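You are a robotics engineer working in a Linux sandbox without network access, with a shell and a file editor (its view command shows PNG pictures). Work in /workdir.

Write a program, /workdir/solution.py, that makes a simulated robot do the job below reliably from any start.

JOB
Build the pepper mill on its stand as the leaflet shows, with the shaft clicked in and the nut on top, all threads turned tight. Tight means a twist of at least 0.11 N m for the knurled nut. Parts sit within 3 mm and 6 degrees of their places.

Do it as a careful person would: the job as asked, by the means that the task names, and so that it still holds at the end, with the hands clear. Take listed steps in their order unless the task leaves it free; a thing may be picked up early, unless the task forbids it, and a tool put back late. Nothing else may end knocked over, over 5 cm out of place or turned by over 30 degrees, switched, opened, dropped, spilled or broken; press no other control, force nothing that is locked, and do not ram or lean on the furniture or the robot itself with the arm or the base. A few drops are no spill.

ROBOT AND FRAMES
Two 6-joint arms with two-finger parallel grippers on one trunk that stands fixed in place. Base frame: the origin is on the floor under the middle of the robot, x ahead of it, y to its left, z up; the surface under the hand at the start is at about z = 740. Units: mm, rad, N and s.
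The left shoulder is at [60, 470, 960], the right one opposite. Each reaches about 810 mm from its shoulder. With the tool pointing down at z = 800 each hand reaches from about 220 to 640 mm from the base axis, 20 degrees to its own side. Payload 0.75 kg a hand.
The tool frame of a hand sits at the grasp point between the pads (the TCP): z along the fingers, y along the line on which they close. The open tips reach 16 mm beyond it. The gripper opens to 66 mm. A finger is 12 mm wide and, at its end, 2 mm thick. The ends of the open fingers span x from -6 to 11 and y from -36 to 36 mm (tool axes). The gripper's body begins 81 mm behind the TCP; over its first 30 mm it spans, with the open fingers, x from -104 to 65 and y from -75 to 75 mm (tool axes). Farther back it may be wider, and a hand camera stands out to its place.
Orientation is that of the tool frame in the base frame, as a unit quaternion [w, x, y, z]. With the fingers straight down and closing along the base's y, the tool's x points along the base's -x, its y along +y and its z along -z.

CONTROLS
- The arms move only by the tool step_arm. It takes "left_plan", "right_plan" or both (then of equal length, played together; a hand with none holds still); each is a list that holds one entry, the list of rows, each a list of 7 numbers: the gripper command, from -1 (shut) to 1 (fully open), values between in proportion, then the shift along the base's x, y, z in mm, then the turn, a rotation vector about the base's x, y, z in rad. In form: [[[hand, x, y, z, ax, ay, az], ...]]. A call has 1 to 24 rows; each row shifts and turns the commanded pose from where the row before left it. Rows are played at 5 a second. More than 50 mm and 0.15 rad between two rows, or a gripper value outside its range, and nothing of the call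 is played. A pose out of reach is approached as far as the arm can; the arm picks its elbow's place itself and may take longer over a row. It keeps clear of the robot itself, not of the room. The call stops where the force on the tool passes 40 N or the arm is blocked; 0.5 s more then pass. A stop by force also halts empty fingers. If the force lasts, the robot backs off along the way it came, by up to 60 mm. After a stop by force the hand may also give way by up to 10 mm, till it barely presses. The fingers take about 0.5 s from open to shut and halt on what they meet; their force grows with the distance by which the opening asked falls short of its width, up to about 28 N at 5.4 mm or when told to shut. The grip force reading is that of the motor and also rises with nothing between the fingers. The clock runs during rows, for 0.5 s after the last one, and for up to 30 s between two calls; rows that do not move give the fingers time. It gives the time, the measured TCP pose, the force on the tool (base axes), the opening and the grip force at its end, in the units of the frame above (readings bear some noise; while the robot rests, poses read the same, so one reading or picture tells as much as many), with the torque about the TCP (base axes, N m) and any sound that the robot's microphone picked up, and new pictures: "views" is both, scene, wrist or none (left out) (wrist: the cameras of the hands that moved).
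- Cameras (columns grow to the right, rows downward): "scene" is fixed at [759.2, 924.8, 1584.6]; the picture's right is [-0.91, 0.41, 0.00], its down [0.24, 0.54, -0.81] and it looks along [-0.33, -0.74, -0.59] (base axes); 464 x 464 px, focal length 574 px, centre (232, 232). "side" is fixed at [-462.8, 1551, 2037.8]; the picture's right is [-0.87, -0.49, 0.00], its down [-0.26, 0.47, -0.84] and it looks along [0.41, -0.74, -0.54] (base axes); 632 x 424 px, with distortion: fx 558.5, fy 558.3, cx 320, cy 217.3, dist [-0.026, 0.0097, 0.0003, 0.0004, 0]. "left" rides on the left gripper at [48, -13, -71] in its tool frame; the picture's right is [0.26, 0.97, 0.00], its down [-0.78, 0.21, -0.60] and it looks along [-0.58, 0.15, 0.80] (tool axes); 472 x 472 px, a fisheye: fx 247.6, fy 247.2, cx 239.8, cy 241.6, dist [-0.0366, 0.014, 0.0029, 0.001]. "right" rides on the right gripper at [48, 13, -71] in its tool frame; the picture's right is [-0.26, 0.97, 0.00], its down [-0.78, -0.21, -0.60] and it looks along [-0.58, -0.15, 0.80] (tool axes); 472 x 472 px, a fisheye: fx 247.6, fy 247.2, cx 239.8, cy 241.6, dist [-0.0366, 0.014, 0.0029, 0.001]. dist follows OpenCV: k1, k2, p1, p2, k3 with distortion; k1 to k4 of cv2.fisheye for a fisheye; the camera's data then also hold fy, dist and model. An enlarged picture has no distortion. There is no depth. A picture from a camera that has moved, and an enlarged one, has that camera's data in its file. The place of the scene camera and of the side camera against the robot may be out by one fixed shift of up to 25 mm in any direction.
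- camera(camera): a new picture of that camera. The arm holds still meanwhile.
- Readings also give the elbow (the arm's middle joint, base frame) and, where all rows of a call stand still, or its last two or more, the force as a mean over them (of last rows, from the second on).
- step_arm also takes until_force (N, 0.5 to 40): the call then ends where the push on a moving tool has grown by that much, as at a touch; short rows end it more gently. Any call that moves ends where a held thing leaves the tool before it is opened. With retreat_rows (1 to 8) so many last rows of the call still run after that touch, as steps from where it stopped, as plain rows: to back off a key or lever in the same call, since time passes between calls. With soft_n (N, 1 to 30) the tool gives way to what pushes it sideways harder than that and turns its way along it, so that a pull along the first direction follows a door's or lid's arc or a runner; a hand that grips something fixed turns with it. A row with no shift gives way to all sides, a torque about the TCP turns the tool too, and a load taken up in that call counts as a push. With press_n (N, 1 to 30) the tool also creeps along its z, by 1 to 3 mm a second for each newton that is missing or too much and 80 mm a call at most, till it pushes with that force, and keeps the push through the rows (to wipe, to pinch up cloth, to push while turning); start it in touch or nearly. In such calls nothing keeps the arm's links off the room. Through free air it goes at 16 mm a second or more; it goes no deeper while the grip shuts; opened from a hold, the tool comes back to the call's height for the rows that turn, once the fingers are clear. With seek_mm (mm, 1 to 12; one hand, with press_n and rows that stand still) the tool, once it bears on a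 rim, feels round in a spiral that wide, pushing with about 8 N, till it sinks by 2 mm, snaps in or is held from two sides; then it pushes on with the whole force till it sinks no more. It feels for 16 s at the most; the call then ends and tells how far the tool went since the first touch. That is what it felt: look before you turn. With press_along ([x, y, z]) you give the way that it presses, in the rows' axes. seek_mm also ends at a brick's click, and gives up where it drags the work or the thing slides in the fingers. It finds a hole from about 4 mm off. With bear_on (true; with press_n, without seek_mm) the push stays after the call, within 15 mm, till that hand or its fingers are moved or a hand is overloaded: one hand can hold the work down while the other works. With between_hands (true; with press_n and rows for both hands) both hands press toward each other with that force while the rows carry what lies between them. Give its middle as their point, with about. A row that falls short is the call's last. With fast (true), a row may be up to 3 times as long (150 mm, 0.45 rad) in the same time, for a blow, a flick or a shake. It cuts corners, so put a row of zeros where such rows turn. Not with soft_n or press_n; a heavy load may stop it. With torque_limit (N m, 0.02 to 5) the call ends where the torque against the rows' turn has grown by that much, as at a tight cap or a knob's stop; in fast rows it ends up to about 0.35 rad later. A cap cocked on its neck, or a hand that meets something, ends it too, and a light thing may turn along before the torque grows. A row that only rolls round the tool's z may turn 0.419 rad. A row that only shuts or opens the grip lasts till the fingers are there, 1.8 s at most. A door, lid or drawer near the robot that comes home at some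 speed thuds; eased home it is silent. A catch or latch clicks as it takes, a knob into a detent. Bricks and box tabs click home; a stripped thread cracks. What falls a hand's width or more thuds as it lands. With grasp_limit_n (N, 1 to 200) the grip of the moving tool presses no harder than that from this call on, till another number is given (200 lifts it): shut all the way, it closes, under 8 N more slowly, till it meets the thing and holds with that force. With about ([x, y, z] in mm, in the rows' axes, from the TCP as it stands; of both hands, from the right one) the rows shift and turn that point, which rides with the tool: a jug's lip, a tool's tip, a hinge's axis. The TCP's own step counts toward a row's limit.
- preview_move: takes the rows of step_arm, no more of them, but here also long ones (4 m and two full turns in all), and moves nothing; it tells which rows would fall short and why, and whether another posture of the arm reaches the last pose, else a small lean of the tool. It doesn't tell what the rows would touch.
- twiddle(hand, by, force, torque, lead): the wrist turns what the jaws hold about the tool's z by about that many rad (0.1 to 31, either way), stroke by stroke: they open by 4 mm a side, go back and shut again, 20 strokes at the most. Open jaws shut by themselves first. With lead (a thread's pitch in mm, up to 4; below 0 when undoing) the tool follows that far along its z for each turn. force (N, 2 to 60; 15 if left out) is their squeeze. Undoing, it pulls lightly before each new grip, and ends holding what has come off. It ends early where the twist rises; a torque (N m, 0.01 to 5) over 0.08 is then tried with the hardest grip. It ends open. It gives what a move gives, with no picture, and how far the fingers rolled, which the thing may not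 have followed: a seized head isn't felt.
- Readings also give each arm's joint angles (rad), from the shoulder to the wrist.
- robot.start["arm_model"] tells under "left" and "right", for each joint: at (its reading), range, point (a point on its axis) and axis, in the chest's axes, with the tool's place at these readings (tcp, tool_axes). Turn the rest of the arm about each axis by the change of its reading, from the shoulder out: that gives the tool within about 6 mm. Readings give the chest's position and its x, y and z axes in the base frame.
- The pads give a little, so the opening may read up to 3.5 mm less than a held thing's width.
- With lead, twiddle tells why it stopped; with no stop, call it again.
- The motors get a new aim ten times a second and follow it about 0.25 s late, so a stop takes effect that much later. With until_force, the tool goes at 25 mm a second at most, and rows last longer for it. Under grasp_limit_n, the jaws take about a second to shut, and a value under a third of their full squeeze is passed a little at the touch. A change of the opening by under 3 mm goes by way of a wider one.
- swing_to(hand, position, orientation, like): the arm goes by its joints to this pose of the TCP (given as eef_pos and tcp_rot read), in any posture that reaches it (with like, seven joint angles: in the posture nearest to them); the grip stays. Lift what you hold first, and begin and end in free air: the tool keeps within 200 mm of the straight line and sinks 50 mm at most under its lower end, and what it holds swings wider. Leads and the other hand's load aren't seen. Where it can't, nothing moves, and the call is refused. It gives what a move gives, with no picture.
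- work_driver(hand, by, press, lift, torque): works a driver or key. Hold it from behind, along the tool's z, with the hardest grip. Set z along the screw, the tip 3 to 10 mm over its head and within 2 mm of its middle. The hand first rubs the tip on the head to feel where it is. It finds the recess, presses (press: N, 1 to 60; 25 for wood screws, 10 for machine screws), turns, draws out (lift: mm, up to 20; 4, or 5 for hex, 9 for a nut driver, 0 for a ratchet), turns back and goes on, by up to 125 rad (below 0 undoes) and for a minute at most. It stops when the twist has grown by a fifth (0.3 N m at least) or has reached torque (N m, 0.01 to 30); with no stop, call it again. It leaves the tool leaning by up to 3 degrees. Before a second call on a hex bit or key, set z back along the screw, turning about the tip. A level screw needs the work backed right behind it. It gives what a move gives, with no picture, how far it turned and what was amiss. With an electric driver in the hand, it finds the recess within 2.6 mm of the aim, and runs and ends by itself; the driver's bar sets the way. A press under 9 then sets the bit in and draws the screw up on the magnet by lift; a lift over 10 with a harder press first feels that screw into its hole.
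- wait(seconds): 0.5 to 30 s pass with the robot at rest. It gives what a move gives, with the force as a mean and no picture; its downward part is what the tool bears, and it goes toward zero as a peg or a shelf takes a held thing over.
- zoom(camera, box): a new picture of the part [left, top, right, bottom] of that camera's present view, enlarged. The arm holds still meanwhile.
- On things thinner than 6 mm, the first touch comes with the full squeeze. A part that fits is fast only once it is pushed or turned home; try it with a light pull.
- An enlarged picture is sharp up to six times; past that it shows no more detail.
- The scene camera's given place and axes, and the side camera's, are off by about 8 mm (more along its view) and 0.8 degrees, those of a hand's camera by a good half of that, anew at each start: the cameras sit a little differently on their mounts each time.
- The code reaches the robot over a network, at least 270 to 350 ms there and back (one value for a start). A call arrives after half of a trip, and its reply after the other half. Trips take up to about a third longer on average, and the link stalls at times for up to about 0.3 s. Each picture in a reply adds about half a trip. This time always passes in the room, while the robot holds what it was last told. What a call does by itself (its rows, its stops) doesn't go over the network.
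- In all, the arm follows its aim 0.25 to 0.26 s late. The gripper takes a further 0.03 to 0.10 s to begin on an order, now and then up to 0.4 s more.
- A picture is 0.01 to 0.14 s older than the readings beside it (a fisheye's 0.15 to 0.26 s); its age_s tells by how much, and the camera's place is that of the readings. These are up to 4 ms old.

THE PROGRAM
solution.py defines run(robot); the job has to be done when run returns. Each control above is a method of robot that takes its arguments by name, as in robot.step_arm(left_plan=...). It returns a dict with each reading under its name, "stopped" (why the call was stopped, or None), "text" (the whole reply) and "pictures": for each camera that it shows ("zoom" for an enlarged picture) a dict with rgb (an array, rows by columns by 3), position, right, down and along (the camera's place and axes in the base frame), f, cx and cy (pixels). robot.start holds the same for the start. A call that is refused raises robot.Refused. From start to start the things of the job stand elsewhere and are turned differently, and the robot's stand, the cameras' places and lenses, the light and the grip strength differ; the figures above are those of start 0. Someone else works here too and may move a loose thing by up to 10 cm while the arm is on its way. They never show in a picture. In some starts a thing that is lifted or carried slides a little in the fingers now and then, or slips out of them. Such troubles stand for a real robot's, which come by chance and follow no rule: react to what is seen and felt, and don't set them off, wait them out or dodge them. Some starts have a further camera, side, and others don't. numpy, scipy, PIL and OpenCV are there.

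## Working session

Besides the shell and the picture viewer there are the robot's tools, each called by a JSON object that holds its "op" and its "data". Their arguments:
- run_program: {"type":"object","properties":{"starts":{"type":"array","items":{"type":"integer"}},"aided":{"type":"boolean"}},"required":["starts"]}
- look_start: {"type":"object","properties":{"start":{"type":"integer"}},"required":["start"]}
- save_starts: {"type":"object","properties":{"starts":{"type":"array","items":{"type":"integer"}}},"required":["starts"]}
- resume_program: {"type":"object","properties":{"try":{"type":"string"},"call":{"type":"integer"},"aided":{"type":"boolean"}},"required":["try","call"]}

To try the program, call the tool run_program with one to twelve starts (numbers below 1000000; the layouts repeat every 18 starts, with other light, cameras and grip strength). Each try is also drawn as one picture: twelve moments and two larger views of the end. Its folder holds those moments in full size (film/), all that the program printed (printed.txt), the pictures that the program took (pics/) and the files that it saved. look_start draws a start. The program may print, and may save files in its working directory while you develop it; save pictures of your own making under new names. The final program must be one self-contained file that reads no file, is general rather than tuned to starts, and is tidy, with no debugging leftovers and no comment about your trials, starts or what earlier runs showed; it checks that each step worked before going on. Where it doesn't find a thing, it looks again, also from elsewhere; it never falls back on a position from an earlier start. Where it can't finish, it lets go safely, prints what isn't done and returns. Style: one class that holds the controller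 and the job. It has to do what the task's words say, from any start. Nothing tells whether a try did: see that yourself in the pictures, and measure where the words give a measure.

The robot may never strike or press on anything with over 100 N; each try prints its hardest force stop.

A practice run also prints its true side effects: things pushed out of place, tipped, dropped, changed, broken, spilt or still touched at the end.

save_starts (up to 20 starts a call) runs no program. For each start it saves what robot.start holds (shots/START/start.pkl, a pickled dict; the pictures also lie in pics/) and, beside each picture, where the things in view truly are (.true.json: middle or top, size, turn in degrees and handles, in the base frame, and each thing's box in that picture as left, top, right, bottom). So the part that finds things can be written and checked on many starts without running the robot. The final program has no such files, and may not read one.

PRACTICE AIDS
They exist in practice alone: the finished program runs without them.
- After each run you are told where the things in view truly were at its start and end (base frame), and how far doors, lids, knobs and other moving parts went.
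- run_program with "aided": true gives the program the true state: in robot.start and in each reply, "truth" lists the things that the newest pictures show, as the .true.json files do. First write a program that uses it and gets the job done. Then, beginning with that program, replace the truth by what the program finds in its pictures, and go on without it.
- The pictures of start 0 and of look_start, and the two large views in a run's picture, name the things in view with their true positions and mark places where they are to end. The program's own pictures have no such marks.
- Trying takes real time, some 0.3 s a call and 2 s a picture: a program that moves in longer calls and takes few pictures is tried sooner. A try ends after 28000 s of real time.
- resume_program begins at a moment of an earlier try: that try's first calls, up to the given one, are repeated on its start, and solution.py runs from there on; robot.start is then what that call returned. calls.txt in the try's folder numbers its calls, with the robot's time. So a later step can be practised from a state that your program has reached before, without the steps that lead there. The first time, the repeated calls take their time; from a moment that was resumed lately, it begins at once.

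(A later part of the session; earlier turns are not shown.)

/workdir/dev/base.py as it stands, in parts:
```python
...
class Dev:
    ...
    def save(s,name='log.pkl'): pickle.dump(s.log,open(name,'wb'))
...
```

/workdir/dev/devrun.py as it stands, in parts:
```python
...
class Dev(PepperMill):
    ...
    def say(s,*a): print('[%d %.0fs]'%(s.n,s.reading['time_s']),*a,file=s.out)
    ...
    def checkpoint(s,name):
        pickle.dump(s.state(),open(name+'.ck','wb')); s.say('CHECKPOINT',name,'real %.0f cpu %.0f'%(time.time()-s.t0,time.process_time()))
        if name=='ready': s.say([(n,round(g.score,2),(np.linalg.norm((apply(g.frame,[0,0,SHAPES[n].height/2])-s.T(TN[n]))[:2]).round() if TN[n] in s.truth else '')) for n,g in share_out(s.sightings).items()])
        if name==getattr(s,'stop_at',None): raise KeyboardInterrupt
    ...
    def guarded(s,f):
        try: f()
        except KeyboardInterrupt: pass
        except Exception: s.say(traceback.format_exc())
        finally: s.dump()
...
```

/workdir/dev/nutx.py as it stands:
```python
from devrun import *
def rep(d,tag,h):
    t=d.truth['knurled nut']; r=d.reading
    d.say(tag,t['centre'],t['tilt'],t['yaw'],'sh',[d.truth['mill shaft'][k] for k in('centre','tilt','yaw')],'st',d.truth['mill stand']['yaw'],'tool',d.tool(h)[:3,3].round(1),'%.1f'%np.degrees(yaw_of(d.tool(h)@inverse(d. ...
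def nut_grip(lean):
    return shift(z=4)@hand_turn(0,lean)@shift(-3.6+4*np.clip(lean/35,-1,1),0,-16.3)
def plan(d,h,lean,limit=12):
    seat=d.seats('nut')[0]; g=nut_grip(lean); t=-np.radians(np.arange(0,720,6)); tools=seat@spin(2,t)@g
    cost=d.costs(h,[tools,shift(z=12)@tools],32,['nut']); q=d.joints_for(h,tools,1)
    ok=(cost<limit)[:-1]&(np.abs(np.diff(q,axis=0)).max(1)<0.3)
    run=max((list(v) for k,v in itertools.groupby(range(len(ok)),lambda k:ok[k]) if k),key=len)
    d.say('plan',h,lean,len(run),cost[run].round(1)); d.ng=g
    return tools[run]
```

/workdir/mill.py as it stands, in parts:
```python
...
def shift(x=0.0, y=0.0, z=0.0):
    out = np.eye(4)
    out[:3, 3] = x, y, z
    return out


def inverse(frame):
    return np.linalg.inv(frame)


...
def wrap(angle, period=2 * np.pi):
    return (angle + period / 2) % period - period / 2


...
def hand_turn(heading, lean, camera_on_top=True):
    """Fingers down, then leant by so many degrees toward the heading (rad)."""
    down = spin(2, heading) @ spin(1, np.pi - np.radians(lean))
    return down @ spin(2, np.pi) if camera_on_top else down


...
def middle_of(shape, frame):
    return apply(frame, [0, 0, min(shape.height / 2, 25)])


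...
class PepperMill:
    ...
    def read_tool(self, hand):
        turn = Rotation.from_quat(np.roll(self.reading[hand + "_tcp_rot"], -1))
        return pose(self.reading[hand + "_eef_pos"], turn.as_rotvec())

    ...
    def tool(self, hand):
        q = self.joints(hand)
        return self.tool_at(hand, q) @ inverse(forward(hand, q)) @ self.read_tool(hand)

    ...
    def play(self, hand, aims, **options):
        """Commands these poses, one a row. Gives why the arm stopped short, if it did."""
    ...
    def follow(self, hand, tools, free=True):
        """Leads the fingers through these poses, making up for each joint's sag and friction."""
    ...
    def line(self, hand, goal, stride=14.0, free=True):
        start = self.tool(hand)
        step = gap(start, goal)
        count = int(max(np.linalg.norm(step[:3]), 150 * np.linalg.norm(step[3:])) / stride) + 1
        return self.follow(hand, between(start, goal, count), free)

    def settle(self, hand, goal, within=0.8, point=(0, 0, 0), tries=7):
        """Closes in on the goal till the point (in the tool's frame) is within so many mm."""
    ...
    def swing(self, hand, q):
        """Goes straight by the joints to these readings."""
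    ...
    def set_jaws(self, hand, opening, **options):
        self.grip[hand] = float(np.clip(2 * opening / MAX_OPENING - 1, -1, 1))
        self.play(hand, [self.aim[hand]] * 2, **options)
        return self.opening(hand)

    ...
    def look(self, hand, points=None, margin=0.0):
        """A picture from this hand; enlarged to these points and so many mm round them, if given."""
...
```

{"op": "resume_program", "data": {"try": "022_start16", "call": 609, "aided": true}}

```text
start 16: the program ran to its end; ended at 1322 s after 109 calls; force stops 0; side effects: none; picture: runs/024_start16/film.png
truly, at the start (base frame, mm): mill stand middle [368.0, 14.0, 751.0], turned 3.0 degrees; grinding ring middle [327.0, -141.0, 747.0], turned 155.0 degrees; mill spring middle [401.0, -143.0, 751.0], turned -105.0 degrees; mill foot middle [580.0, 216.0, 760.0], turned 16.0 degrees; mill band middle [597.0, 61.0, 749.0], turned -145.0 degrees; mill waist middle [593.0, -75.0, 765.0], turned 115.0 degrees; mill window middle [488.0, 400.0, 764.0], turned 28.0 degrees; mill shoulder middle [444.0, 251.0, 765.0], turned 67.0 degrees; guide bush middle [572.0, -522.0, 748.0], turned 6.0 degrees; drive plate middle [513.0, -296.0, 753.0], turned -134.0 degrees; mill head middle [324.0, 233.0, 763.0], turned -109.0 degrees; mill shaft middle [316.0, -482.0, 860.0], turned -160.0 degrees; knurled nut middle [439.0, -242.0, 759.0], turned 24.0 degrees; mill body board middle [455.0, 260.0, 745.0], turned -90.0 degrees; mill works board middle [396.0, -374.0, 751.0], turned -103.0 degrees
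truly, at the end (base frame, mm): mill stand middle [368.0, 15.0, 751.0], turned 3.0 degrees; mill foot middle [370.0, 16.0, 788.0], turned -125.0 degrees; mill band middle [370.0, 16.0, 813.0], turned 160.0 degrees; mill waist middle [370.0, 17.0, 842.0], turned 162.0 degrees; mill window middle [370.0, 17.0, 876.0], turned 1.0 degrees; mill shoulder middle [369.0, 16.0, 901.0], turned -179.0 degrees; mill head middle [368.0, 16.0, 939.0], turned -48.0 degrees; mill shaft middle [368.0, 15.0, 863.0], turned 93.0 degrees; knurled nut middle [368.0, 15.0, 970.0], turned -89.0 degrees; mill body board middle [455.0, 260.0, 745.0], turned -90.0 degrees; mill works board middle [396.0, -374.0, 751.0], turned -103.0 degrees; pepper mill leaflet middle [765.0, -47.0, 873.0], turned -86.0 degrees; checked napkin middle [411.0, -732.0, 755.0], its own corners [[436.0, -699.0, 741.0], [472.0, -825.0, 741.0], [437.0, -689.0, 749.0], [352.0, -637.0, 741.0]], 31% lying open
```

```bash
cd /workdir; W=250 dev/lg 024_start16 | grep -v CHECKPOINT | sed -E 's/\.0\b//g' | cut -c1-230; ls runs/024_start16/pics
```

```text
[612 1001s] let go [369, 15, 974] 0 -113 sh [[369, 15, 862], 0, 91] st 3 tool [336. 26.9 1015.9] -155.5 F [-5.1, -19.3, -5] M [0.19, -0.01, 0.22] 31.8 0
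[615 1006s] plan left -42 30 [5.2 3.5 3.1 2.9 2.9 2.8 2.8 2.8 2.8 2.8 2.9 2.9 3. 3.1 3.2 3.2 3.2 3. 2.9 2.9 2.8 2.8 2.8 2.8 2.8 2.9 2.9 3. 3.3 4.4]
[624 1018s] at [369, 15, 974] 0 -113 sh [[369, 15, 862], 0, 91] st 3 tool [366.8 9.9 984.9] -147.9 F [9.1, -24.4, 2.3] M [0.24, 0.02, 0.16] 31.8 0.1
[625 1020s] shut [369, 15, 974] 0 -113 sh [[369, 15, 862], 0, 91] st 3 tool [366.6 10.5 985.9] -148 F [8.8, -24.2, 2.5] M [0.28, -0.05, 0.22] 20.6 32.7
[627 1028s] turned None [370, 16, 974] 1 74 sh [[369, 15, 862], 1, 90] st 3 tool [375.9 16.6 986.1] 38.2 F [-11.3, 9.6, -0.1] M [-0.17, -0.1, 0.22] 20.6 32.9
[628 1029s] open [368, 15, 974] 0 74 sh [[368, 15, 862], 0, 90] st 3 tool [375.8 16.6 985.9] 37.9 F [-6.5, 5.7, -0.6] M [-0.2, -0.07, 0.17] 31.8 0
[632 1040s] at [368, 15, 974] 0 74 sh [[368, 15, 862], 0, 90] st 3 tool [366.4 10.6 985.3] -147.4 F [-1.6, 5.9, 1.8] M [0.12, -0.05, 0.06] 31.8 0
[633 1041s] shut [368, 15, 974] 0 74 sh [[368, 15, 862], 0, 90] st 3 tool [366.4 10.5 985.1] -147.4 F [-2.8, 8.2, 0.9] M [0.03, 0.11, 0.03] 20.6 33.3
[635 1050s] turned None [370, 16, 973] 1 -99 sh [[369, 15, 862], 1, 90] st 3 tool [375.8 17.2 985.1] 38.2 F [-15.7, 13.9, -6.1] M [-0.28, -0.21, 0.18] 20.3 33.4
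[636 1051s] open [368, 15, 973] 0 -99 sh [[368, 15, 862], 0, 90] st 3 tool [375.7 16.8 984.4] 38.1 F [9.9, -6.5, 3.1] M [0.09, 0.18, -0.16] 32.5 0
[638 1059s] at [368, 15, 973] 0 -99 sh [[368, 15, 862], 0, 90] st 3 tool [366.4 11.2 986.2] -148.2 F [-7.8, 21.1, -4.2] M [-0.15, -0.05, -0.17] 32.5 0
[639 1061s] shut [368, 15, 973] 0 -99 sh [[368, 15, 862], 0, 90] st 3 tool [366.6 10.8 986.6] -147.7 F [-8.4, 20.9, -0.4] M [-0.21, -0.05, -0.22] 20.6 33
[641 1072s] turned None [369, 15, 973] 0 86 sh [[369, 15, 862], 0, 90] st 3 tool [374.7 16. 986.3] 38.2 F [-14.9, 13.2, -0.3] M [-0.15, -0.17, 0.18] 20.6 33
[642 1074s] open [368, 15, 973] 0 86 sh [[368, 15, 862], 0, 90] st 3 tool [374.6 16.1 986.2] 37.8 F [-7.8, 6.8, -1.8] M [-0.2, -0.09, 0.2] 32.5 0
[644 1081s] at [368, 15, 973] 0 86 sh [[368, 15, 862], 0, 90] st 3 tool [366.2 10.7 986.3] -148 F [-8.2, 19.5, -4.4] M [-0.16, 0.03, -0.15] 32.5 0.1
[645 1083s] shut [368, 15, 973] 0 86 sh [[368, 15, 862], 0, 90] st 3 tool [366.5 10.6 986.5] -147.4 F [-7.1, 21.1, 0.3] M [-0.22, -0.03, -0.15] 20.6 33.7
[647 1092s] turned None [369, 15, 973] 0 -90 sh [[369, 15, 862], 0, 90] st 3 tool [374.8 16.1 986.7] 38.2 F [-16.1, 13.9, -0.3] M [-0.17, -0.1, 0.21] 20.6 33.3
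[648 1094s] open [368, 15, 972] 0 -90 sh [[368, 15, 862], 0, 90] st 3 tool [374.9 16. 986.3] 37.6 F [-17.4, 14.4, -4] M [-0.2, -0.15, 0.19] 31.5 0
[650 1102s] at [368, 15, 972] 0 -90 sh [[368, 15, 862], 0, 90] st 3 tool [366.5 10.2 987.3] -148.1 F [-6.9, 20.3, -5.4] M [-0.19, 0.04, -0.15] 31.5 0.1
[651 1103s] shut [369, 15, 972] 0 -90 sh [[368, 15, 862], 0, 90] st 3 tool [366.7 10.2 987.3] -147.8 F [-3.7, 6, 1.4] M [0.05, 0.17, -0.06] 20.6 32.8
[653 1114s] turned None [369, 16, 972] 0 96 sh [[369, 15, 862], 0, 90] st 3 tool [375. 16.8 987.3] 38.4 F [-15.5, 12.6, 0] M [-0.15, -0.15, 0.16] 20.6 33.4
[654 1116s] open [368, 15, 972] 0 96 sh [[368, 15, 862], 0, 90] st 3 tool [375. 16.8 986.1] 38.1 F [-16.2, 14.5, -5.1] M [-0.23, -0.12, 0.24] 31.8 0
[656 1124s] at [368, 15, 972] 0 96 sh [[368, 15, 862], 0, 90] st 3 tool [366.7 10.9 987.6] -147.8 F [-7.1, 20.6, -3.7] M [-0.15, 0.02, -0.18] 31.8 0.1
[657 1125s] step_arm ['heard: snap']
[657 1125s] shut [368, 15, 972] 0 96 sh [[368, 15, 862], 0, 90] st 3 tool [366.7 10.9 987.6] -147.7 F [-3.5, 11.5, 0.2] M [0.02, 0.1, -0.1] 20.6 33.5
[658 1134s] step_arm ['heard: pop']
[659 1136s] turned None [370, 16, 973] 0 -74 sh [[369, 15, 863], 0, 90] st 3 tool [375.4 16.7 988.5] 38.1 F [-16.2, 12.9, 0] M [-0.12, -0.14, 0.2] 20.6 32.8
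[660 1138s] open [369, 15, 973] 0 -75 sh [[369, 15, 863], 0, 90] st 3 tool [375.5 16.7 988.3] 37.8 F [-7.9, 5.9, -1.8] M [-0.18, -0.11, 0.14] 31.5 0.1
[662 1146s] at [368, 15, 973] 0 -75 sh [[368, 15, 863], 0, 90] st 3 tool [366.6 11.1 988.9] -148.1 F [-8, 20.4, -5] M [-0.12, 0.01, -0.21] 31.5 0.1
[663 1148s] shut [368, 15, 973] 0 -74 sh [[368, 15, 863], 0, 90] st 3 tool [366.4 11.4 988.9] -147.5 F [-8.7, 20.8, 0.1] M [-0.16, 0.06, -0.27] 20.3 33.1
[665 1159s] turned None [370, 15, 972] 0 113 sh [[369, 15, 863], 0, 89] st 3 tool [376.1 16.5 989.] 38 F [-16.1, 13.6, -0.1] M [-0.15, -0.12, 0.19] 20.3 32.7
[666 1161s] open [369, 15, 972] 0 113 sh [[369, 15, 863], 0, 90] st 3 tool [376.3 16.2 987.6] 37.8 F [-17.8, 14.3, -4.6] M [-0.18, -0.11, 0.23] 32.5 0
[668 1169s] at [368, 15, 972] 0 113 sh [[368, 15, 863], 0, 90] st 3 tool [366.5 10.6 988.7] -148 F [-7.2, 21.6, -4.2] M [-0.15, -0.03, -0.18] 32.5 0
[669 1170s] shut [369, 15, 972] 0 113 sh [[369, 15, 863], 0, 90] st 3 tool [366.6 10.3 988.9] -147.2 F [-7.6, 21.8, 0.2] M [-0.26, -0.06, -0.19] 20.6 33.1
[670 1179s] step_arm ['heard: snap']
[671 1181s] step_arm ['heard: pop']
[671 1181s] turned None [369, 15, 971] 0 -65 sh [[369, 15, 862], 0, 90] st 3 tool [375.2 15.9 987.6] 37.9 F [-15.5, 12.8, 0.1] M [-0.17, -0.12, 0.14] 20.3 32.8
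[672 1183s] step_arm ['heard: snap']
[672 1183s] open [368, 15, 971] 0 -65 sh [[368, 15, 862], 0, 90] st 3 tool [374.6 15.4 987.4] 37.1 F [3.9, -3.8, 3] M [0.09, 0.2, -0.16] 32.5 0
[677 1194s] at [368, 15, 971] 0 -65 sh [[368, 15, 862], 0, 90] st 3 tool [366.3 10.8 987.4] -147.6 F [-7.4, 22, -4.8] M [-0.21, -0.03, -0.24] 32.5 0.1
[678 1196s] shut [368, 15, 971] 0 -65 sh [[368, 15, 862], 0, 90] st 3 tool [366.4 10.6 987.] -147.5 F [-6.9, 21.3, 0.3] M [-0.14, 0, -0.2] 20.6 33
[679 1205s] step_arm ['heard: pop']
[680 1207s] turned None [368, 15, 971] 0 118 sh [[368, 15, 862], 0, 89] st 3 tool [374.2 16. 986.6] 38.1 F [-17.2, 12.6, -0.1] M [-0.27, -0.08, 0.2] 20.6 32.9
[681 1209s] open [368, 15, 970] 0 117 sh [[368, 15, 862], 0, 89] st 3 tool [374.6 16. 986.9] 37.7 F [-16.8, 13.9, -4.9] M [-0.18, -0.15, 0.14] 32.5 0.1
[683 1217s] at [368, 15, 970] 0 117 sh [[368, 15, 862], 0, 89] st 3 tool [366.5 10.2 986.6] -148.2 F [-7.1, 20.1, -4.4] M [-0.14, 0.04, -0.19] 32.5 0.1
[684 1218s] step_arm ['heard: snap']
[684 1218s] shut [368, 15, 971] 0 117 sh [[368, 15, 862], 0, 89] st 3 tool [366.5 10.4 986.4] -147.8 F [-0.1, -3.1, 4.7] M [0.1, 0.2, 0.03] 20.6 32.9
[685 1224s] step_arm ['heard: pop']
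[686 1226s] turned None [369, 16, 970] 0 -59 sh [[369, 15, 862], 0, 90] st 3 tool [375. 17.1 986.4] 38.1 F [-15.6, 13.3, 0] M [-0.2, -0.14, 0.2] 20.6 32.9
[687 1228s] open [368, 15, 970] 0 -60 sh [[368, 15, 862], 0, 90] st 3 tool [375.3 16.9 986.1] 37.7 F [-16.5, 15, -4.2] M [-0.2, -0.11, 0.2] 32.5 0
[689 1236s] at [368, 15, 970] 0 -60 sh [[368, 15, 862], 0, 90] st 3 tool [366.4 10.2 985.7] -148.1 F [-6.7, 20.4, -3.1] M [-0.18, -0.02, -0.19] 32.5 0.1
[690 1237s] step_arm ['heard: snap']
[690 1237s] shut [368, 15, 970] 0 -60 sh [[368, 15, 862], 0, 90] st 3 tool [366.4 10.3 985.6] -147.7 F [-2.7, 3.7, 2.4] M [0.06, 0.16, 0.02] 20.6 32.9
[691 1246s] step_arm ['heard: pop']
[692 1249s] turned None [368, 15, 970] 0 125 sh [[368, 15, 862], 0, 90] st 3 tool [374.5 16.7 985.4] 37.9 F [-15.8, 14.2, 0] M [-0.11, -0.11, 0.16] 20.6 33.2
[693 1251s] open [368, 15, 970] 0 125 sh [[368, 15, 862], 0, 89] st 3 tool [374.2 16.7 984.8] 37.7 F [6.2, -5.2, 5.3] M [0.08, 0.21, -0.21] 31.8 0.1
[698 1262s] at [368, 15, 970] 0 125 sh [[368, 15, 862], 0, 89] st 3 tool [366.3 10.9 986.5] -147.7 F [-7.7, 20.3, -3] M [0.22, 0, 0.12] 31.8 0.1
[699 1264s] step_arm ['heard: snap']
[699 1264s] shut [368, 15, 970] 0 125 sh [[368, 15, 862], 0, 90] st 3 tool [366.3 10.5 986.5] -147.6 F [-4.4, 13.2, -0.4] M [0.1, 0.16, 0.05] 20.6 32.6
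[700 1270s] step_arm ['heard: pop']
[701 1272s] turned None [369, 15, 969] 0 -47 sh [[369, 15, 862], 0, 89] st 3 tool [374.8 16.6 986.3] 38.4 F [-14.5, 12.3, -0.8] M [-0.1, -0.17, 0.29] 20.6 33
[702 1273s] open [368, 15, 969] 0 -47 sh [[368, 15, 862], 0, 89] st 3 tool [374.8 16.7 986.] 37.8 F [-6.1, 4.5, -0.9] M [-0.14, -0.04, 0.11] 31.5 0
[704 1281s] at [368, 15, 969] 0 -47 sh [[368, 15, 862], 0, 89] st 3 tool [367.1 11.1 986.2] -148 F [-7.4, 20.6, -4] M [-0.19, 0.01, -0.18] 31.5 0
[705 1282s] shut [368, 15, 969] 0 -47 sh [[368, 15, 862], 0, 90] st 3 tool [367.2 11. 986.2] -147.7 F [-8, 20.6, 0] M [-0.22, -0.05, -0.18] 20.6 32.9
[706 1292s] STOPPED step_arm stopped in row 20 (left hand): the held thing left the tool; the commanded pose is now the measured one
[706 1292s] step_arm ['stopped in row 20 (left hand): the held thing left the tool; the commanded pose is now the measured one']
[706 1292s] turned stopped in row 20 (left hand): the held thing left the tool; the commanded pose is now the measured one [382, 1, 971] 5 -89 sh [[375, 8, 864], 5, 92] st 3 tool [369.9 16.5 983.6] 110.1 F [6.8, -6.8, 1.6] M [0.16
[707 1293s] open [371, 15, 970] 1 -89 sh [[370, 15, 863], 1, 93] st 3 tool [369.9 16.9 983.1] 110.1 F [1.9, -2.6, -1] M [-0.23, -0.19, 0.1] 31.8 0.1
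[711 1302s] at [368, 15, 970] 0 -89 sh [[368, 15, 863], 0, 93] st 3 tool [367.4 11.7 1000.3] -146.7 F [6.8, -20.8, 2.6] M [0.21, 0.01, 0.16] 31.8 0.1
[712 1304s] shut [368, 15, 970] 0 -89 sh [[368, 15, 863], 0, 93] st 3 tool [367.4 11.5 1000.3] -146.8 F [8.5, -24.9, 3.8] M [0.22, 0.05, 0.2] 0 25.8
[714 1312s] turned None [368, 15, 970] 0 -89 sh [[368, 15, 863], 0, 93] st 3 tool [374.7 17.1 999.5] 38.7 F [-15.6, 13, -5] M [-0.11, -0.04, 0.16] 0 25.6
[715 1313s] open [368, 15, 970] 0 -89 sh [[368, 15, 863], 0, 93] st 3 tool [374.6 17.2 1000.] 38.4 F [-16.4, 13.6, -5.4] M [-0.19, -0.09, 0.2] 31.8 0.1
[718 1321s] real 739 cpu 1 mem 115
676_zoom.json
676_zoom.png
779_zoom.json
779_zoom.png
```

```bash
cd /workdir; cat > solution.py <<'E'
import sys; sys.path.insert(0,'/workdir/dev')
from nutx import *
def run(robot):
    d=Dev(robot); h='left'
    def show(tag,goal): d.say(tag,(gap(goal,d.tool(h))*[1,1,1,57.3,57.3,57.3]).round(1),'aim-read',gap(d.read_tool(h),d.aim[h])[:3].round(1),d.drift[h][:,1:3].ravel().round(3))
    def job():
        q=np.array([0.7,0.2,1.2,0.1,1.2,0.1]); d.swing(h,q); G=d.tool(h)
        for dz in (-20,0,20,0): d.line(h,shift(z=dz)@G); show('plain',shift(z=dz)@G)
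        for way in (1,-1):
            d.line(h,shift(z=-way*30)@G); d.line(h,shift(z=way*10)@G); show('pre',shift(z=way*10)@G)
            st=d.play(h,[shift(z=-way*3*k)@d.aim[h] for k in range(1,20)],until_force=0.5); show('stop %s'%st,G)
            d.play(h,[d.aim[h]]*3); show('hold',G)
            for dz in (-20,0,20,0): d.line(h,shift(z=dz)@G,free=False); show('after',shift(z=dz)@G)
            d.swing(h,q); show('swung',G)
            for dz in (-20,0,20,0): d.line(h,shift(z=dz)@G,free=False); show('after',shift(z=dz)@G)
    d.guarded(job)
E
```

```text
(no output)
```

{"op": "run_program", "data": {"starts": [16], "aided": true}}

```text
start 16: the program ran to its end; ended at 46 s after 31 calls; force stops 0; side effects: none; picture: runs/025_start16/film.png
truly, at the start (base frame, mm): mill stand middle [368.0, 14.0, 751.0], turned 3.0 degrees; grinding ring middle [327.0, -141.0, 747.0], turned 155.0 degrees; mill spring middle [401.0, -143.0, 751.0], turned -105.0 degrees; mill foot middle [580.0, 216.0, 760.0], turned 16.0 degrees; mill band middle [597.0, 61.0, 749.0], turned -145.0 degrees; mill waist middle [593.0, -75.0, 765.0], turned 115.0 degrees; mill window middle [488.0, 400.0, 764.0], turned 28.0 degrees; mill shoulder middle [444.0, 251.0, 765.0], turned 67.0 degrees; guide bush middle [572.0, -522.0, 748.0], turned 6.0 degrees; drive plate middle [513.0, -296.0, 753.0], turned -134.0 degrees; mill head middle [324.0, 233.0, 763.0], turned -109.0 degrees; mill shaft middle [316.0, -482.0, 860.0], turned -160.0 degrees; knurled nut middle [439.0, -242.0, 759.0], turned 24.0 degrees; mill body board middle [455.0, 260.0, 745.0], turned -90.0 degrees; mill works board middle [396.0, -374.0, 751.0], turned -103.0 degrees
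truly, at the end (base frame, mm): mill stand middle [368.0, 14.0, 751.0], turned 3.0 degrees; grinding ring middle [327.0, -141.0, 747.0], turned 155.0 degrees; mill spring middle [401.0, -143.0, 751.0], turned -105.0 degrees; mill foot middle [580.0, 216.0, 760.0], turned 16.0 degrees; mill band middle [597.0, 61.0, 749.0], turned -145.0 degrees; mill waist middle [593.0, -75.0, 765.0], turned 115.0 degrees; mill window middle [488.0, 400.0, 764.0], turned 28.0 degrees; mill shoulder middle [444.0, 251.0, 765.0], turned 67.0 degrees; guide bush middle [572.0, -522.0, 748.0], turned 6.0 degrees; drive plate middle [513.0, -296.0, 753.0], turned -134.0 degrees; mill head middle [324.0, 233.0, 763.0], turned -109.0 degrees; mill shaft middle [316.0, -482.0, 860.0], turned -160.0 degrees; knurled nut middle [439.0, -242.0, 759.0], turned 24.0 degrees; mill body board middle [455.0, 260.0, 745.0], turned -90.0 degrees; mill works board middle [396.0, -374.0, 751.0], turned -103.0 degrees
```

```bash
cd /workdir; W=250 dev/lg 025_start16 | grep -v "step_arm" | sed -E 's/\.0\b//g' | cut -c1-250
```

```text
[2 3s] plain [0.1 0.3 2.3 -0.1 -0.2 0.2] aim-read [-4.3 2.6 19.7] [-0. 0. 0. -0.]
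[3 5s] plain [-0.8 0.3 -1.7 -0.3 -0. 0.1] aim-read [1.6 -0.9 8.8] [-0. 0.01 -0. -0.]
[4 6s] plain [-0.7 -0.7 -0.3 -0. 0.2 -0.2] aim-read [1.4 0.3 7.9] [-0. 0.01 -0. -0.]
[5 8s] plain [0.9 0.6 0.9 0.4 -0. -0.] aim-read [-4.6 3.9 19.6] [0. 0.01 -0. -0.01]
[7 11s] pre [-0. -0.8 -0.4 0.1 0.2 -0.2] aim-read [1.4 0.7 8.3] [-0. 0. -0. -0.]
[8 12s] stop stopped in row 2 (left hand): the force on the tool changed by as much as was asked; the commanded pose now lies on the row's line, as far along as the tool got [-0.2 -0.2 11.4 0.1 0.3 -0.] aim-read [0. 0. 0.] [-0. 0. -0. -0.]
[9 14s] hold [0.1 -0.4 12.6 0.1 0.2 -0.] aim-read [-0.3 0.2 -1.2] [-0. 0. -0. -0.]
[10 16s] after [1.7 0.7 9.2 -0.5 -1. 0.5] aim-read [-5.3 2.3 10.4] [-0. 0. -0. -0.]
[11 17s] after [1.7 -0.1 9.3 -0.6 -1. 0.2] aim-read [-1. -0.7 -1.] [-0. 0. -0. -0.]
[12 18s] after [1.4 0.1 9.3 -0.6 -1. 0.2] aim-read [-1.3 -0.8 -1.2] [-0. 0. -0. -0.]
[13 20s] after [1.7 0.6 9. -0.7 -1.2 0.3] aim-read [-5.8 2.8 10.6] [-0. 0. -0. -0.]
[14 21s] swung [0.4 0.8 7.1 -0.4 -0.9 -0.1] aim-read [-1.7 -0.2 5.7] [-0. 0. -0. -0.]
[15 22s] after [0.1 -0.2 1.9 -0.1 -0.1 -0.3] aim-read [-2.4 1.5 11.5] [-0. 0. -0. -0.]
[16 24s] after [0.5 0.1 0.1 0.2 0.3 0.1] aim-read [0.3 -0.7 7.5] [-0. 0. -0. -0.]
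[17 25s] after [0.4 0.6 -0.7 0.3 0.2 0.] aim-read [0. -0.9 8.2] [-0. 0. -0. -0.]
[18 27s] after [-0.1 0.6 1.2 -0.1 -0.3 -0.1] aim-read [-4.7 2.5 19.6] [-0. 0. -0. -0.]
[20 30s] pre [0.5 -0.6 1.5 0.2 -0.2 0.1] aim-read [-4.9 3.6 19.3] [0. 0.01 -0. -0.01]
[21 32s] stop stopped in row 2 (left hand): the force on the tool changed by as much as was asked; the commanded pose now lies on the row's line, as far along as the tool got [-0.5 -0.5 -8.8 -0. -0.1 0.] aim-read [0. 0. 0.] [0. 0.01 -0. -0
[22 33s] hold [-0.5 -0.4 -8.9 -0. -0.1 0.] aim-read [0. -0.1 0.1] [0. 0.01 -0. -0.01]
[23 34s] after [-1.1 0.9 10.4 -1.2 -1. 0.] aim-read [-2.8 2.7 9.5] [0. 0.01 -0. -0.01]
[24 35s] after [-0.5 1.3 10.7 -0.6 -1.1 0.1] aim-read [0.8 -2.5 -2.3] [0. 0.01 -0. -0.01]
[25 37s] after [-0.6 0.5 10.1 -0.9 -0.7 -0.2] aim-read [0.8 -1.1 -1.8] [0. 0.01 -0. -0.01]
[26 38s] after [-1.3 2. 11.4 -1. -1.2 -0.1] aim-read [-3.8 1.4 8.4] [0. 0.01 -0. -0.01]
[27 39s] swung [0.3 0.4 2.6 -0.2 -0.6 -0.3] aim-read [-0.1 -0.9 6.9] [0. 0. -0. -0.]
[28 41s] after [-0.5 -0.2 1.2 -0.2 -0. -0.] aim-read [-4.4 2.6 19.7] [0. 0. -0. -0.]
[29 42s] after [0.6 0.7 -0.8 0.3 -0. 0.3] aim-read [0.3 -1.1 8.5] [0. 0. -0. -0.]
[30 44s] after [-0.2 -0.5 -0.6 0.1 0.3 0.1] aim-read [0.5 0. 8.3] [0. 0. -0. -0.]
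[31 45s] after [-0.5 -0.2 1.6 -0.3 -0. 0.2] aim-read [-4.2 4. 19.3] [0. 0. -0. -0.]
[31 45s] real 30 cpu 1 mem 113
```

```bash
cd /workdir; grep CHECKPOINT runs/024_start16/log.txt | tail -5; cat > solution.py <<'E'
import sys; sys.path.insert(0,'/workdir/dev')
from nutx import *
def run(robot):
    d=Dev(robot,'/workdir/runs/024_start16/s10.ck'); d.stop_at=None; h='left'
    play=d.play
    def job():
        T=plan(d,h,-42,9); z=-1.0
        for k in range(3):
            j=np.linalg.norm(T[:,:3,:3]-d.tool(h)[:3,:3],axis=(1,2)).argmin()
            if j>0: d.follow(h,shift(z=z)@T[:j][::-1])
            d.settle(h,shift(z=z)@T[0],0.8,tries=3); rep(d,'at',h)
            d.set_jaws(h,0); rep(d,'shut',h); y0=d.truth['knurled nut']['yaw']
            for j in range(1,len(T)):
                if k==0 and j<20 and j%5: continue
                st=d.follow(h,shift(z=z-2)@T[j-4:j+1] if k==0 and j<=20 else shift(z=z-2)@T[j:j+1],False)
                lag=np.degrees(wrap(np.radians(d.truth['knurled nut']['yaw']-y0+6*j)))
                rep(d,'%d lag %.0f'%(j,lag),h)
                if lag>20 or st: break
            d.set_jaws(h,32); rep(d,'open',h); d.checkpoint('t%d'%k)
        d.look(h,middle_of(SHAPES['nut'],d.places['nut']),25)
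    d.guarded(job)
E
```

```text
[687 1228s] CHECKPOINT s9 real 570 cpu 1
[693 1251s] CHECKPOINT s10 real 624 cpu 1
[702 1273s] CHECKPOINT s11 real 669 cpu 1
[707 1293s] CHECKPOINT s12 real 715 cpu 1
[715 1313s] CHECKPOINT s13 real 732 cpu 1
```

{"op": "resume_program", "data": {"try": "024_start16", "call": 693, "aided": true}}

```text
start 16: the program ran to its end; ended at 1326 s after 49 calls; force stops 0; side effects: none; picture: runs/026_start16/film.png
truly, at the start (base frame, mm): mill stand middle [368.0, 14.0, 751.0], turned 3.0 degrees; grinding ring middle [327.0, -141.0, 747.0], turned 155.0 degrees; mill spring middle [401.0, -143.0, 751.0], turned -105.0 degrees; mill foot middle [580.0, 216.0, 760.0], turned 16.0 degrees; mill band middle [597.0, 61.0, 749.0], turned -145.0 degrees; mill waist middle [593.0, -75.0, 765.0], turned 115.0 degrees; mill window middle [488.0, 400.0, 764.0], turned 28.0 degrees; mill shoulder middle [444.0, 251.0, 765.0], turned 67.0 degrees; guide bush middle [572.0, -522.0, 748.0], turned 6.0 degrees; drive plate middle [513.0, -296.0, 753.0], turned -134.0 degrees; mill head middle [324.0, 233.0, 763.0], turned -109.0 degrees; mill shaft middle [316.0, -482.0, 860.0], turned -160.0 degrees; knurled nut middle [439.0, -242.0, 759.0], turned 24.0 degrees; mill body board middle [455.0, 260.0, 745.0], turned -90.0 degrees; mill works board middle [396.0, -374.0, 751.0], turned -103.0 degrees
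truly, at the end (base frame, mm): mill stand middle [368.0, 15.0, 751.0], turned 3.0 degrees; mill foot middle [370.0, 16.0, 786.0], turned -128.0 degrees; mill band middle [370.0, 16.0, 811.0], turned 157.0 degrees; mill waist middle [371.0, 17.0, 841.0], turned 158.0 degrees; mill window middle [370.0, 16.0, 875.0], turned -2.0 degrees; mill shoulder middle [369.0, 16.0, 900.0], turned 178.0 degrees; mill head middle [369.0, 16.0, 938.0], turned -51.0 degrees; mill shaft middle [368.0, 15.0, 862.0], turned 89.0 degrees; knurled nut middle [368.0, 15.0, 969.0], turned -96.0 degrees; mill body board middle [455.0, 260.0, 745.0], turned -90.0 degrees; mill works board middle [396.0, -374.0, 751.0], turned -103.0 degrees; pepper mill leaflet middle [765.0, -47.0, 873.0], turned -86.0 degrees; checked napkin middle [411.0, -732.0, 755.0], its own corners [[436.0, -699.0, 741.0], [472.0, -825.0, 741.0], [437.0, -689.0, 749.0], [352.0, -637.0, 741.0]], 31% lying open
```

```bash
cd /workdir; W=250 dev/lg 026_start16 | grep -v CHECKPOINT | sed -E 's/\.0\b//g; s/ st 3 tool//' | cut -c1-200
```

```text
[693 1251s] plan left -42 30 [5.2 3.5 3.1 2.9 2.9 2.8 2.8 2.8 2.8 2.8 2.9 2.9 3. 3.1 3.2 3.2 3.2 3. 2.9 2.9 2.8 2.8 2.8 2.8 2.8 2.9 2.9 3. 3.3 4.4]
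[696 1260s] at [368, 15, 970] 0 125 sh [[368, 15, 862], 0, 89] [366.2 10.1 981.1] -147.7 F [-7.1, 18.9, -2.8] M [-0.22, -0.03, -0.18] 31.8 0.1
[697 1261s] shut [369, 15, 970] 0 125 sh [[369, 15, 862], 0, 89] [366.2 9.9 981.1] -147.7 F [-5.5, 14.4, -0.1] M [-0.09, 0.02, -0.1] 20.6 33.4
[698 1263s] 5 lag 0 [368, 15, 970] 0 95 sh [[368, 15, 862], 0, 89] [365.1 13.3 981.1] -177.5 F [5.9, -16.9, 1.7] M [0.09, 0.01, 0.2] 20.6 33.2
[699 1266s] 10 lag 0 [368, 16, 970] 0 65 sh [[368, 15, 862], 0, 90] [365.7 16.4 980.9] 152.3 F [5.8, -13.4, -0.7] M [0.23, 0.04, 0.18] 20.6 32.8
[700 1268s] 15 lag 1 [368, 16, 970] 0 36 sh [[368, 15, 862], 0, 90] [367.5 18.5 981.1] 122.2 F [6.7, -11.2, 0.5] M [0.29, 0.17, 0.07] 20.6 33.2
[701 1270s] step_arm ['heard: snap']
[701 1270s] 20 lag 2 [368, 15, 970] 0 7 sh [[368, 15, 862], 0, 90] [370.1 18.2 980.9] 91.7 F [-9.1, 7.8, -0.9] M [-0.08, -0.39, 0.13] 20.6 33.3
[702 1271s] step_arm ['heard: pop']
[702 1271s] 21 lag 2 [368, 15, 969] 0 1 sh [[368, 15, 862], 0, 89] [370.5 18.9 981.2] 86.2 F [-8.8, 7.4, 0.2] M [-0.14, -0.25, 0.19] 20.6 33.2
[703 1272s] 22 lag 2 [368, 16, 969] 0 -5 sh [[368, 15, 862], 0, 89] [371.1 19.1 981.] 79.8 F [-8.5, 8.2, 0.4] M [-0.05, -0.3, 0.17] 20.6 32.9
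[704 1273s] 23 lag 2 [368, 15, 969] 0 -11 sh [[368, 15, 862], 0, 90] [372. 18.4 981.1] 74.1 F [-9.6, 6.9, -0.4] M [0.02, -0.21, 0.21] 20.6 33.2
[705 1274s] 24 lag 2 [368, 16, 969] 0 -17 sh [[368, 15, 862], 0, 89] [372.4 18.7 981.1] 68 F [-11, 7.3, -0.2] M [-0.12, -0.21, 0.23] 20.6 33.2
[706 1275s] 25 lag 3 [368, 15, 969] 0 -22 sh [[368, 15, 862], 0, 90] [372.7 18.4 981.1] 62 F [-12, 8.2, 0.3] M [-0.09, -0.2, 0.22] 20.6 32.9
[707 1276s] 26 lag 3 [368, 15, 969] 0 -28 sh [[368, 15, 862], 0, 89] [373.7 17.8 980.9] 56.1 F [-12.2, 8.9, -0.8] M [-0.14, -0.19, 0.23] 20.6 33.4
[708 1278s] 27 lag 3 [369, 15, 969] 0 -34 sh [[369, 15, 862], 0, 89] [374.5 17.6 981.] 49.9 F [-11.4, 7.3, -0.1] M [-0.05, -0.08, 0.25] 20.6 32.5
[709 1279s] 28 lag 4 [368, 15, 969] 0 -39 sh [[368, 15, 862], 0, 89] [374.3 17.3 980.9] 44.2 F [-14, 10.3, 0.1] M [-0.21, -0.1, 0.25] 20.6 33.1
[710 1280s] 29 lag 6 [369, 15, 969] 0 -43 sh [[368, 15, 862], 0, 89] [375.3 17.1 980.8] 38 F [-15.6, 12.8, -0.8] M [-0.25, -0.11, 0.28] 20.6 32.9
[711 1282s] open [368, 15, 969] 0 -43 sh [[368, 15, 862], 0, 89] [375.2 17.2 978.1] 37.8 F [-17.1, 14.6, -4.4] M [-0.19, -0.15, 0.19] 31.5 0.1
[716 1293s] at [368, 15, 969] 0 -43 sh [[368, 15, 862], 0, 89] [365.6 12. 981.2] -147.6 F [8.3, -22.6, 2.2] M [-0.23, 0.01, -0.22] 31.5 0
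[717 1294s] shut [368, 17, 970] 1 -43 sh [[368, 16, 862], 1, 90] [365.9 12.5 981.3] -147.4 F [8.1, -20.7, 0.2] M [-0.07, -0.21, -0.01] 20.3 33.1
[718 1295s] 1 lag 0 [369, 16, 969] 0 -49 sh [[369, 15, 862], 0, 89] [366.5 12.3 981.1] -153.5 F [7, -20.4, 2.3] M [0.33, 0.02, 0.29] 20.3 33.1
[719 1296s] step_arm ['heard: snap']
[719 1296s] 2 lag 1 [368, 15, 969] 0 -54 sh [[368, 15, 862], 0, 89] [365.8 11.8 981.1] -159.7 F [7.3, -20.2, 2.3] M [0.3, 0.15, 0.29] 20.3 33
[720 1298s] step_arm ['heard: pop']
[720 1298s] 3 lag 1 [368, 15, 969] 0 -60 sh [[368, 15, 862], 0, 89] [365.7 12.2 981.2] -165.6 F [5.2, -18.4, 1.2] M [0, 0.07, 0.28] 20.3 32.6
[721 1299s] 4 lag 1 [368, 16, 969] 0 -66 sh [[368, 15, 862], 0, 89] [365.7 13.1 980.8] -171.6 F [4.9, -17.6, 1.9] M [0.06, 0.13, 0.32] 20.3 32.8
[722 1300s] 5 lag 2 [368, 15, 969] 0 -71 sh [[368, 15, 862], 0, 89] [365.4 13.5 980.8] -177.1 F [5.8, -15.8, 0.2] M [0.07, 0.17, 0.41] 20.3 33.4
[723 1301s] 6 lag 2 [368, 16, 969] 0 -77 sh [[368, 15, 862], 0, 89] [365.7 14.2 981.1] 176.5 F [4.8, -15.9, 1.2] M [0.23, -0.14, 0.36] 20.3 32.9
[724 1302s] 7 lag 3 [368, 16, 969] 0 -82 sh [[368, 15, 862], 0, 89] [365.6 14.5 981.2] 171 F [5.2, -14.6, -1] M [0.17, -0.05, 0.41] 20.3 33.5
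[725 1303s] 8 lag 4 [368, 16, 969] 0 -87 sh [[368, 15, 862], 0, 89] [365.8 15.4 981.] 164.9 F [5.2, -14.7, -0.9] M [0.19, -0.04, 0.42] 20.6 32.9
[726 1304s] 9 lag 5 [368, 16, 969] 0 -92 sh [[368, 15, 862], 0, 89] [365.9 16. 981.1] 159 F [5.4, -14.2, 0.2] M [0.21, 0.03, 0.45] 20.6 33.3
[727 1306s] 10 lag 7 [369, 16, 969] 0 -96 sh [[369, 16, 862], 0, 89] [367.1 16.6 981.1] 152.9 F [4.8, -13.6, -0.1] M [0.26, 0, 0.42] 20.6 32.6
[728 1307s] 11 lag 13 [369, 16, 969] 0 -96 sh [[369, 15, 862], 0, 89] [366.7 17.1 981.2] 146.7 F [5.2, -12.7, 0] M [0.26, -0.02, 0.33] 20.6 33
[729 1308s] 12 lag 19 [369, 16, 969] 0 -96 sh [[368, 15, 862], 0, 89] [366.7 17.8 981.1] 140.4 F [5.3, -12.6, -0.3] M [0.29, 0.08, 0.28] 20.6 33
[730 1309s] 13 lag 25 [369, 15, 969] 0 -96 sh [[369, 15, 862], 0, 89] [367. 17.3 981.3] 134.1 F [5.6, -11.3, -1] M [0.27, 0.08, 0.09] 20.6 32.5
[731 1310s] open [368, 15, 969] 0 -96 sh [[368, 15, 862], 0, 89] [367.2 17.7 982.] 133.8 F [5.2, -8.3, -1.6] M [-0.11, 0, -0.02] 31.5 0.1
[735 1317s] at [368, 15, 969] 0 -96 sh [[368, 15, 862], 0, 89] [366.2 11.2 980.4] -148 F [8.3, -25, 2.7] M [0.24, 0.07, 0.17] 31.5 0.1
[736 1319s] shut [368, 16, 969] 0 -96 sh [[368, 15, 862], 0, 89] [366.5 11.6 981.7] -147.9 F [0, 1.6, -0.7] M [-0.17, -0.24, -0.23] 20.6 33.1
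[737 1320s] step_arm ['heard: snap']
[737 1320s] 1 lag 6 [368, 15, 969] 0 -96 sh [[368, 15, 862], 0, 89] [367.6 12.1 981.5] -153.1 F [9.2, -20.6, 3.3] M [0.1, 0.15, 0.4] 20.6 32.5
[738 1321s] 2 lag 12 [368, 15, 969] 0 -96 sh [[368, 15, 862], 0, 89] [367.2 12.1 981.4] -159.1 F [8.1, -19.3, 2.5] M [0.09, 0.15, 0.33] 20.6 33.2
[739 1322s] step_arm ['heard: pop']
[739 1322s] 3 lag 18 [368, 15, 969] 0 -96 sh [[368, 15, 862], 0, 89] [366.2 11.7 981.6] -165.4 F [6.4, -18.2, 1.5] M [0.13, 0.08, 0.26] 20.6 33
[740 1323s] 4 lag 23 [369, 15, 969] 0 -97 sh [[368, 15, 862], 0, 89] [365.9 12.8 981.5] -171.2 F [4.2, -17.4, 1.8] M [0.11, 0.15, 0.34] 20.6 32.7
[741 1325s] open [368, 15, 969] 0 -96 sh [[368, 15, 862], 0, 89] [366.3 13.1 981.6] -172.1 F [3.5, -12.5, -0.4] M [0.02, 0.03, 0.04] 32.5 0.1
[742 1325s] real 309 cpu 1 mem 114
```

```bash
cd /workdir; ls runs/024_start16/pics runs/026_start16/pics; python3 - <<'E'
from PIL import Image
import glob
fs=sorted(glob.glob('runs/024_start16/pics/*.png'))[:1]+sorted(glob.glob('runs/026_start16/pics/*.png'))
im=[Image.open(f).convert('RGB').resize((480,480)) for f in fs]
W=Image.new('RGB',(480*len(im),480))
for i,x in enumerate(im): W.paste(x,(480*i,0))
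W.save('v/a.png')
E
```

```text
runs/024_start16/pics:
676_zoom.json
676_zoom.png
779_zoom.json
779_zoom.png

runs/026_start16/pics:
805_zoom.json
805_zoom.png
```

View /workdir/v/a.png

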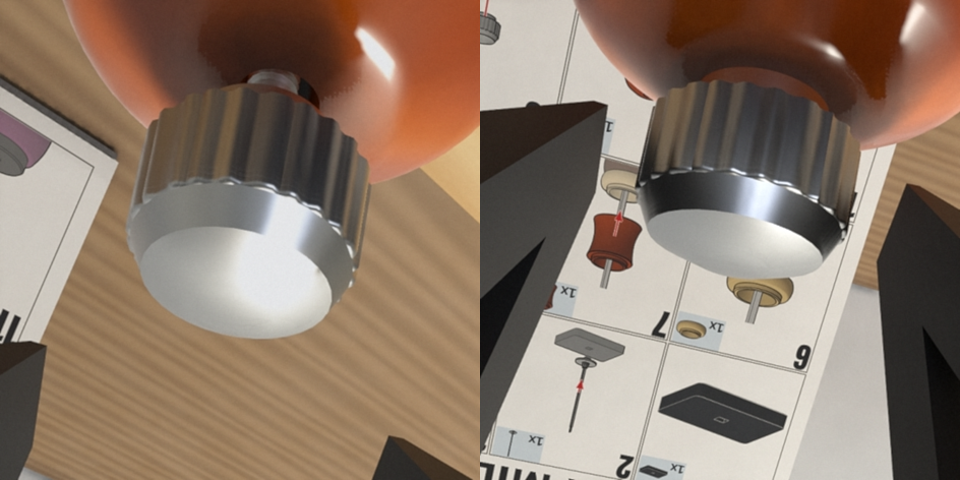

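```bash
cd /workdir; grep CHECKPOINT runs/026_start16/log.txt; cat > solution.py <<'E'
import sys; sys.path.insert(0,'/workdir/dev')
from nutx import *
def run(robot):
    d=Dev(robot,'/workdir/runs/026_start16/t2.ck'); d.stop_at=None; h='left'
    def job():
        T=shift(z=-1)@plan(d,h,-42,9); G=T[6]
        def unclick():
            d.set_jaws(h,32); d.line(h,shift(z=4)@G); d.settle(h,G,0.8,tries=2)
            if d.clicked:
                d.set_jaws(h,0); d.line(h,shift(2.5,0,1.5)@G,2,False); d.line(h,G,2,False); d.set_jaws(h,32); d.settle(h,G,0.8,tries=2)
            rep(d,'=== start clicked %s'%d.clicked,h)
        for k in range(3):
            unclick(); d.set_jaws(h,0); here=d.tool(h)
            for depth in (2,4,6,9):
                d.line(h,shift(z=-depth)@here,2,False); rep(d,'A %d %s'%(depth,d.clicked),h)
                if d.clicked: break
            d.line(h,d.tool(h),free=False); d.set_jaws(h,32); rep(d,'A end %s'%d.clicked,h)
        for k in range(3):
            unclick()
            top=G@inverse(d.ng)@shift(z=18)@hand_turn(0,-42)@shift(-9.6,0,-16.3)
            d.line(h,shift(z=8)@top,7); d.set_jaws(h,0); d.settle(h,shift(z=4)@top,0.8,tries=2)
            for depth in (0,3,6,9):
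                d.line(h,shift(z=-depth)@top,2,False); rep(d,'B %d %s'%(depth,d.clicked),h)
                if d.clicked: break
            d.line(h,shift(z=8)@top,3,False); rep(d,'B end %s'%d.clicked,h)
    d.guarded(job)
E
```

```text
[711 1282s] CHECKPOINT t0 real 142 cpu 1
[731 1310s] CHECKPOINT t1 real 265 cpu 1
[741 1325s] CHECKPOINT t2 real 307 cpu 1
```

{"op": "resume_program", "data": {"try": "026_start16", "call": 741, "aided": true}}

```text
start 16: the program ran to its end; ended at 1420 s after 67 calls; force stops 0; side effects: none; picture: runs/027_start16/film.png
truly, at the start (base frame, mm): mill stand middle [368.0, 14.0, 751.0], turned 3.0 degrees; grinding ring middle [327.0, -141.0, 747.0], turned 155.0 degrees; mill spring middle [401.0, -143.0, 751.0], turned -105.0 degrees; mill foot middle [580.0, 216.0, 760.0], turned 16.0 degrees; mill band middle [597.0, 61.0, 749.0], turned -145.0 degrees; mill waist middle [593.0, -75.0, 765.0], turned 115.0 degrees; mill window middle [488.0, 400.0, 764.0], turned 28.0 degrees; mill shoulder middle [444.0, 251.0, 765.0], turned 67.0 degrees; guide bush middle [572.0, -522.0, 748.0], turned 6.0 degrees; drive plate middle [513.0, -296.0, 753.0], turned -134.0 degrees; mill head middle [324.0, 233.0, 763.0], turned -109.0 degrees; mill shaft middle [316.0, -482.0, 860.0], turned -160.0 degrees; knurled nut middle [439.0, -242.0, 759.0], turned 24.0 degrees; mill body board middle [455.0, 260.0, 745.0], turned -90.0 degrees; mill works board middle [396.0, -374.0, 751.0], turned -103.0 degrees
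truly, at the end (base frame, mm): mill stand middle [368.0, 15.0, 751.0], turned 3.0 degrees; mill foot middle [370.0, 16.0, 787.0], turned -128.0 degrees; mill band middle [370.0, 16.0, 812.0], turned 157.0 degrees; mill waist middle [371.0, 17.0, 841.0], turned 158.0 degrees; mill window middle [370.0, 16.0, 875.0], turned -2.0 degrees; mill shoulder middle [369.0, 16.0, 900.0], turned 178.0 degrees; mill head middle [369.0, 16.0, 938.0], turned -51.0 degrees; mill shaft middle [368.0, 15.0, 862.0], turned 90.0 degrees; knurled nut middle [368.0, 15.0, 969.0], turned -96.0 degrees; mill body board middle [455.0, 260.0, 745.0], turned -90.0 degrees; mill works board middle [396.0, -374.0, 751.0], turned -103.0 degrees; pepper mill leaflet middle [765.0, -47.0, 873.0], turned -86.0 degrees; checked napkin middle [411.0, -732.0, 755.0], its own corners [[436.0, -699.0, 741.0], [472.0, -825.0, 741.0], [437.0, -689.0, 749.0], [352.0, -637.0, 741.0]], 31% lying open
```

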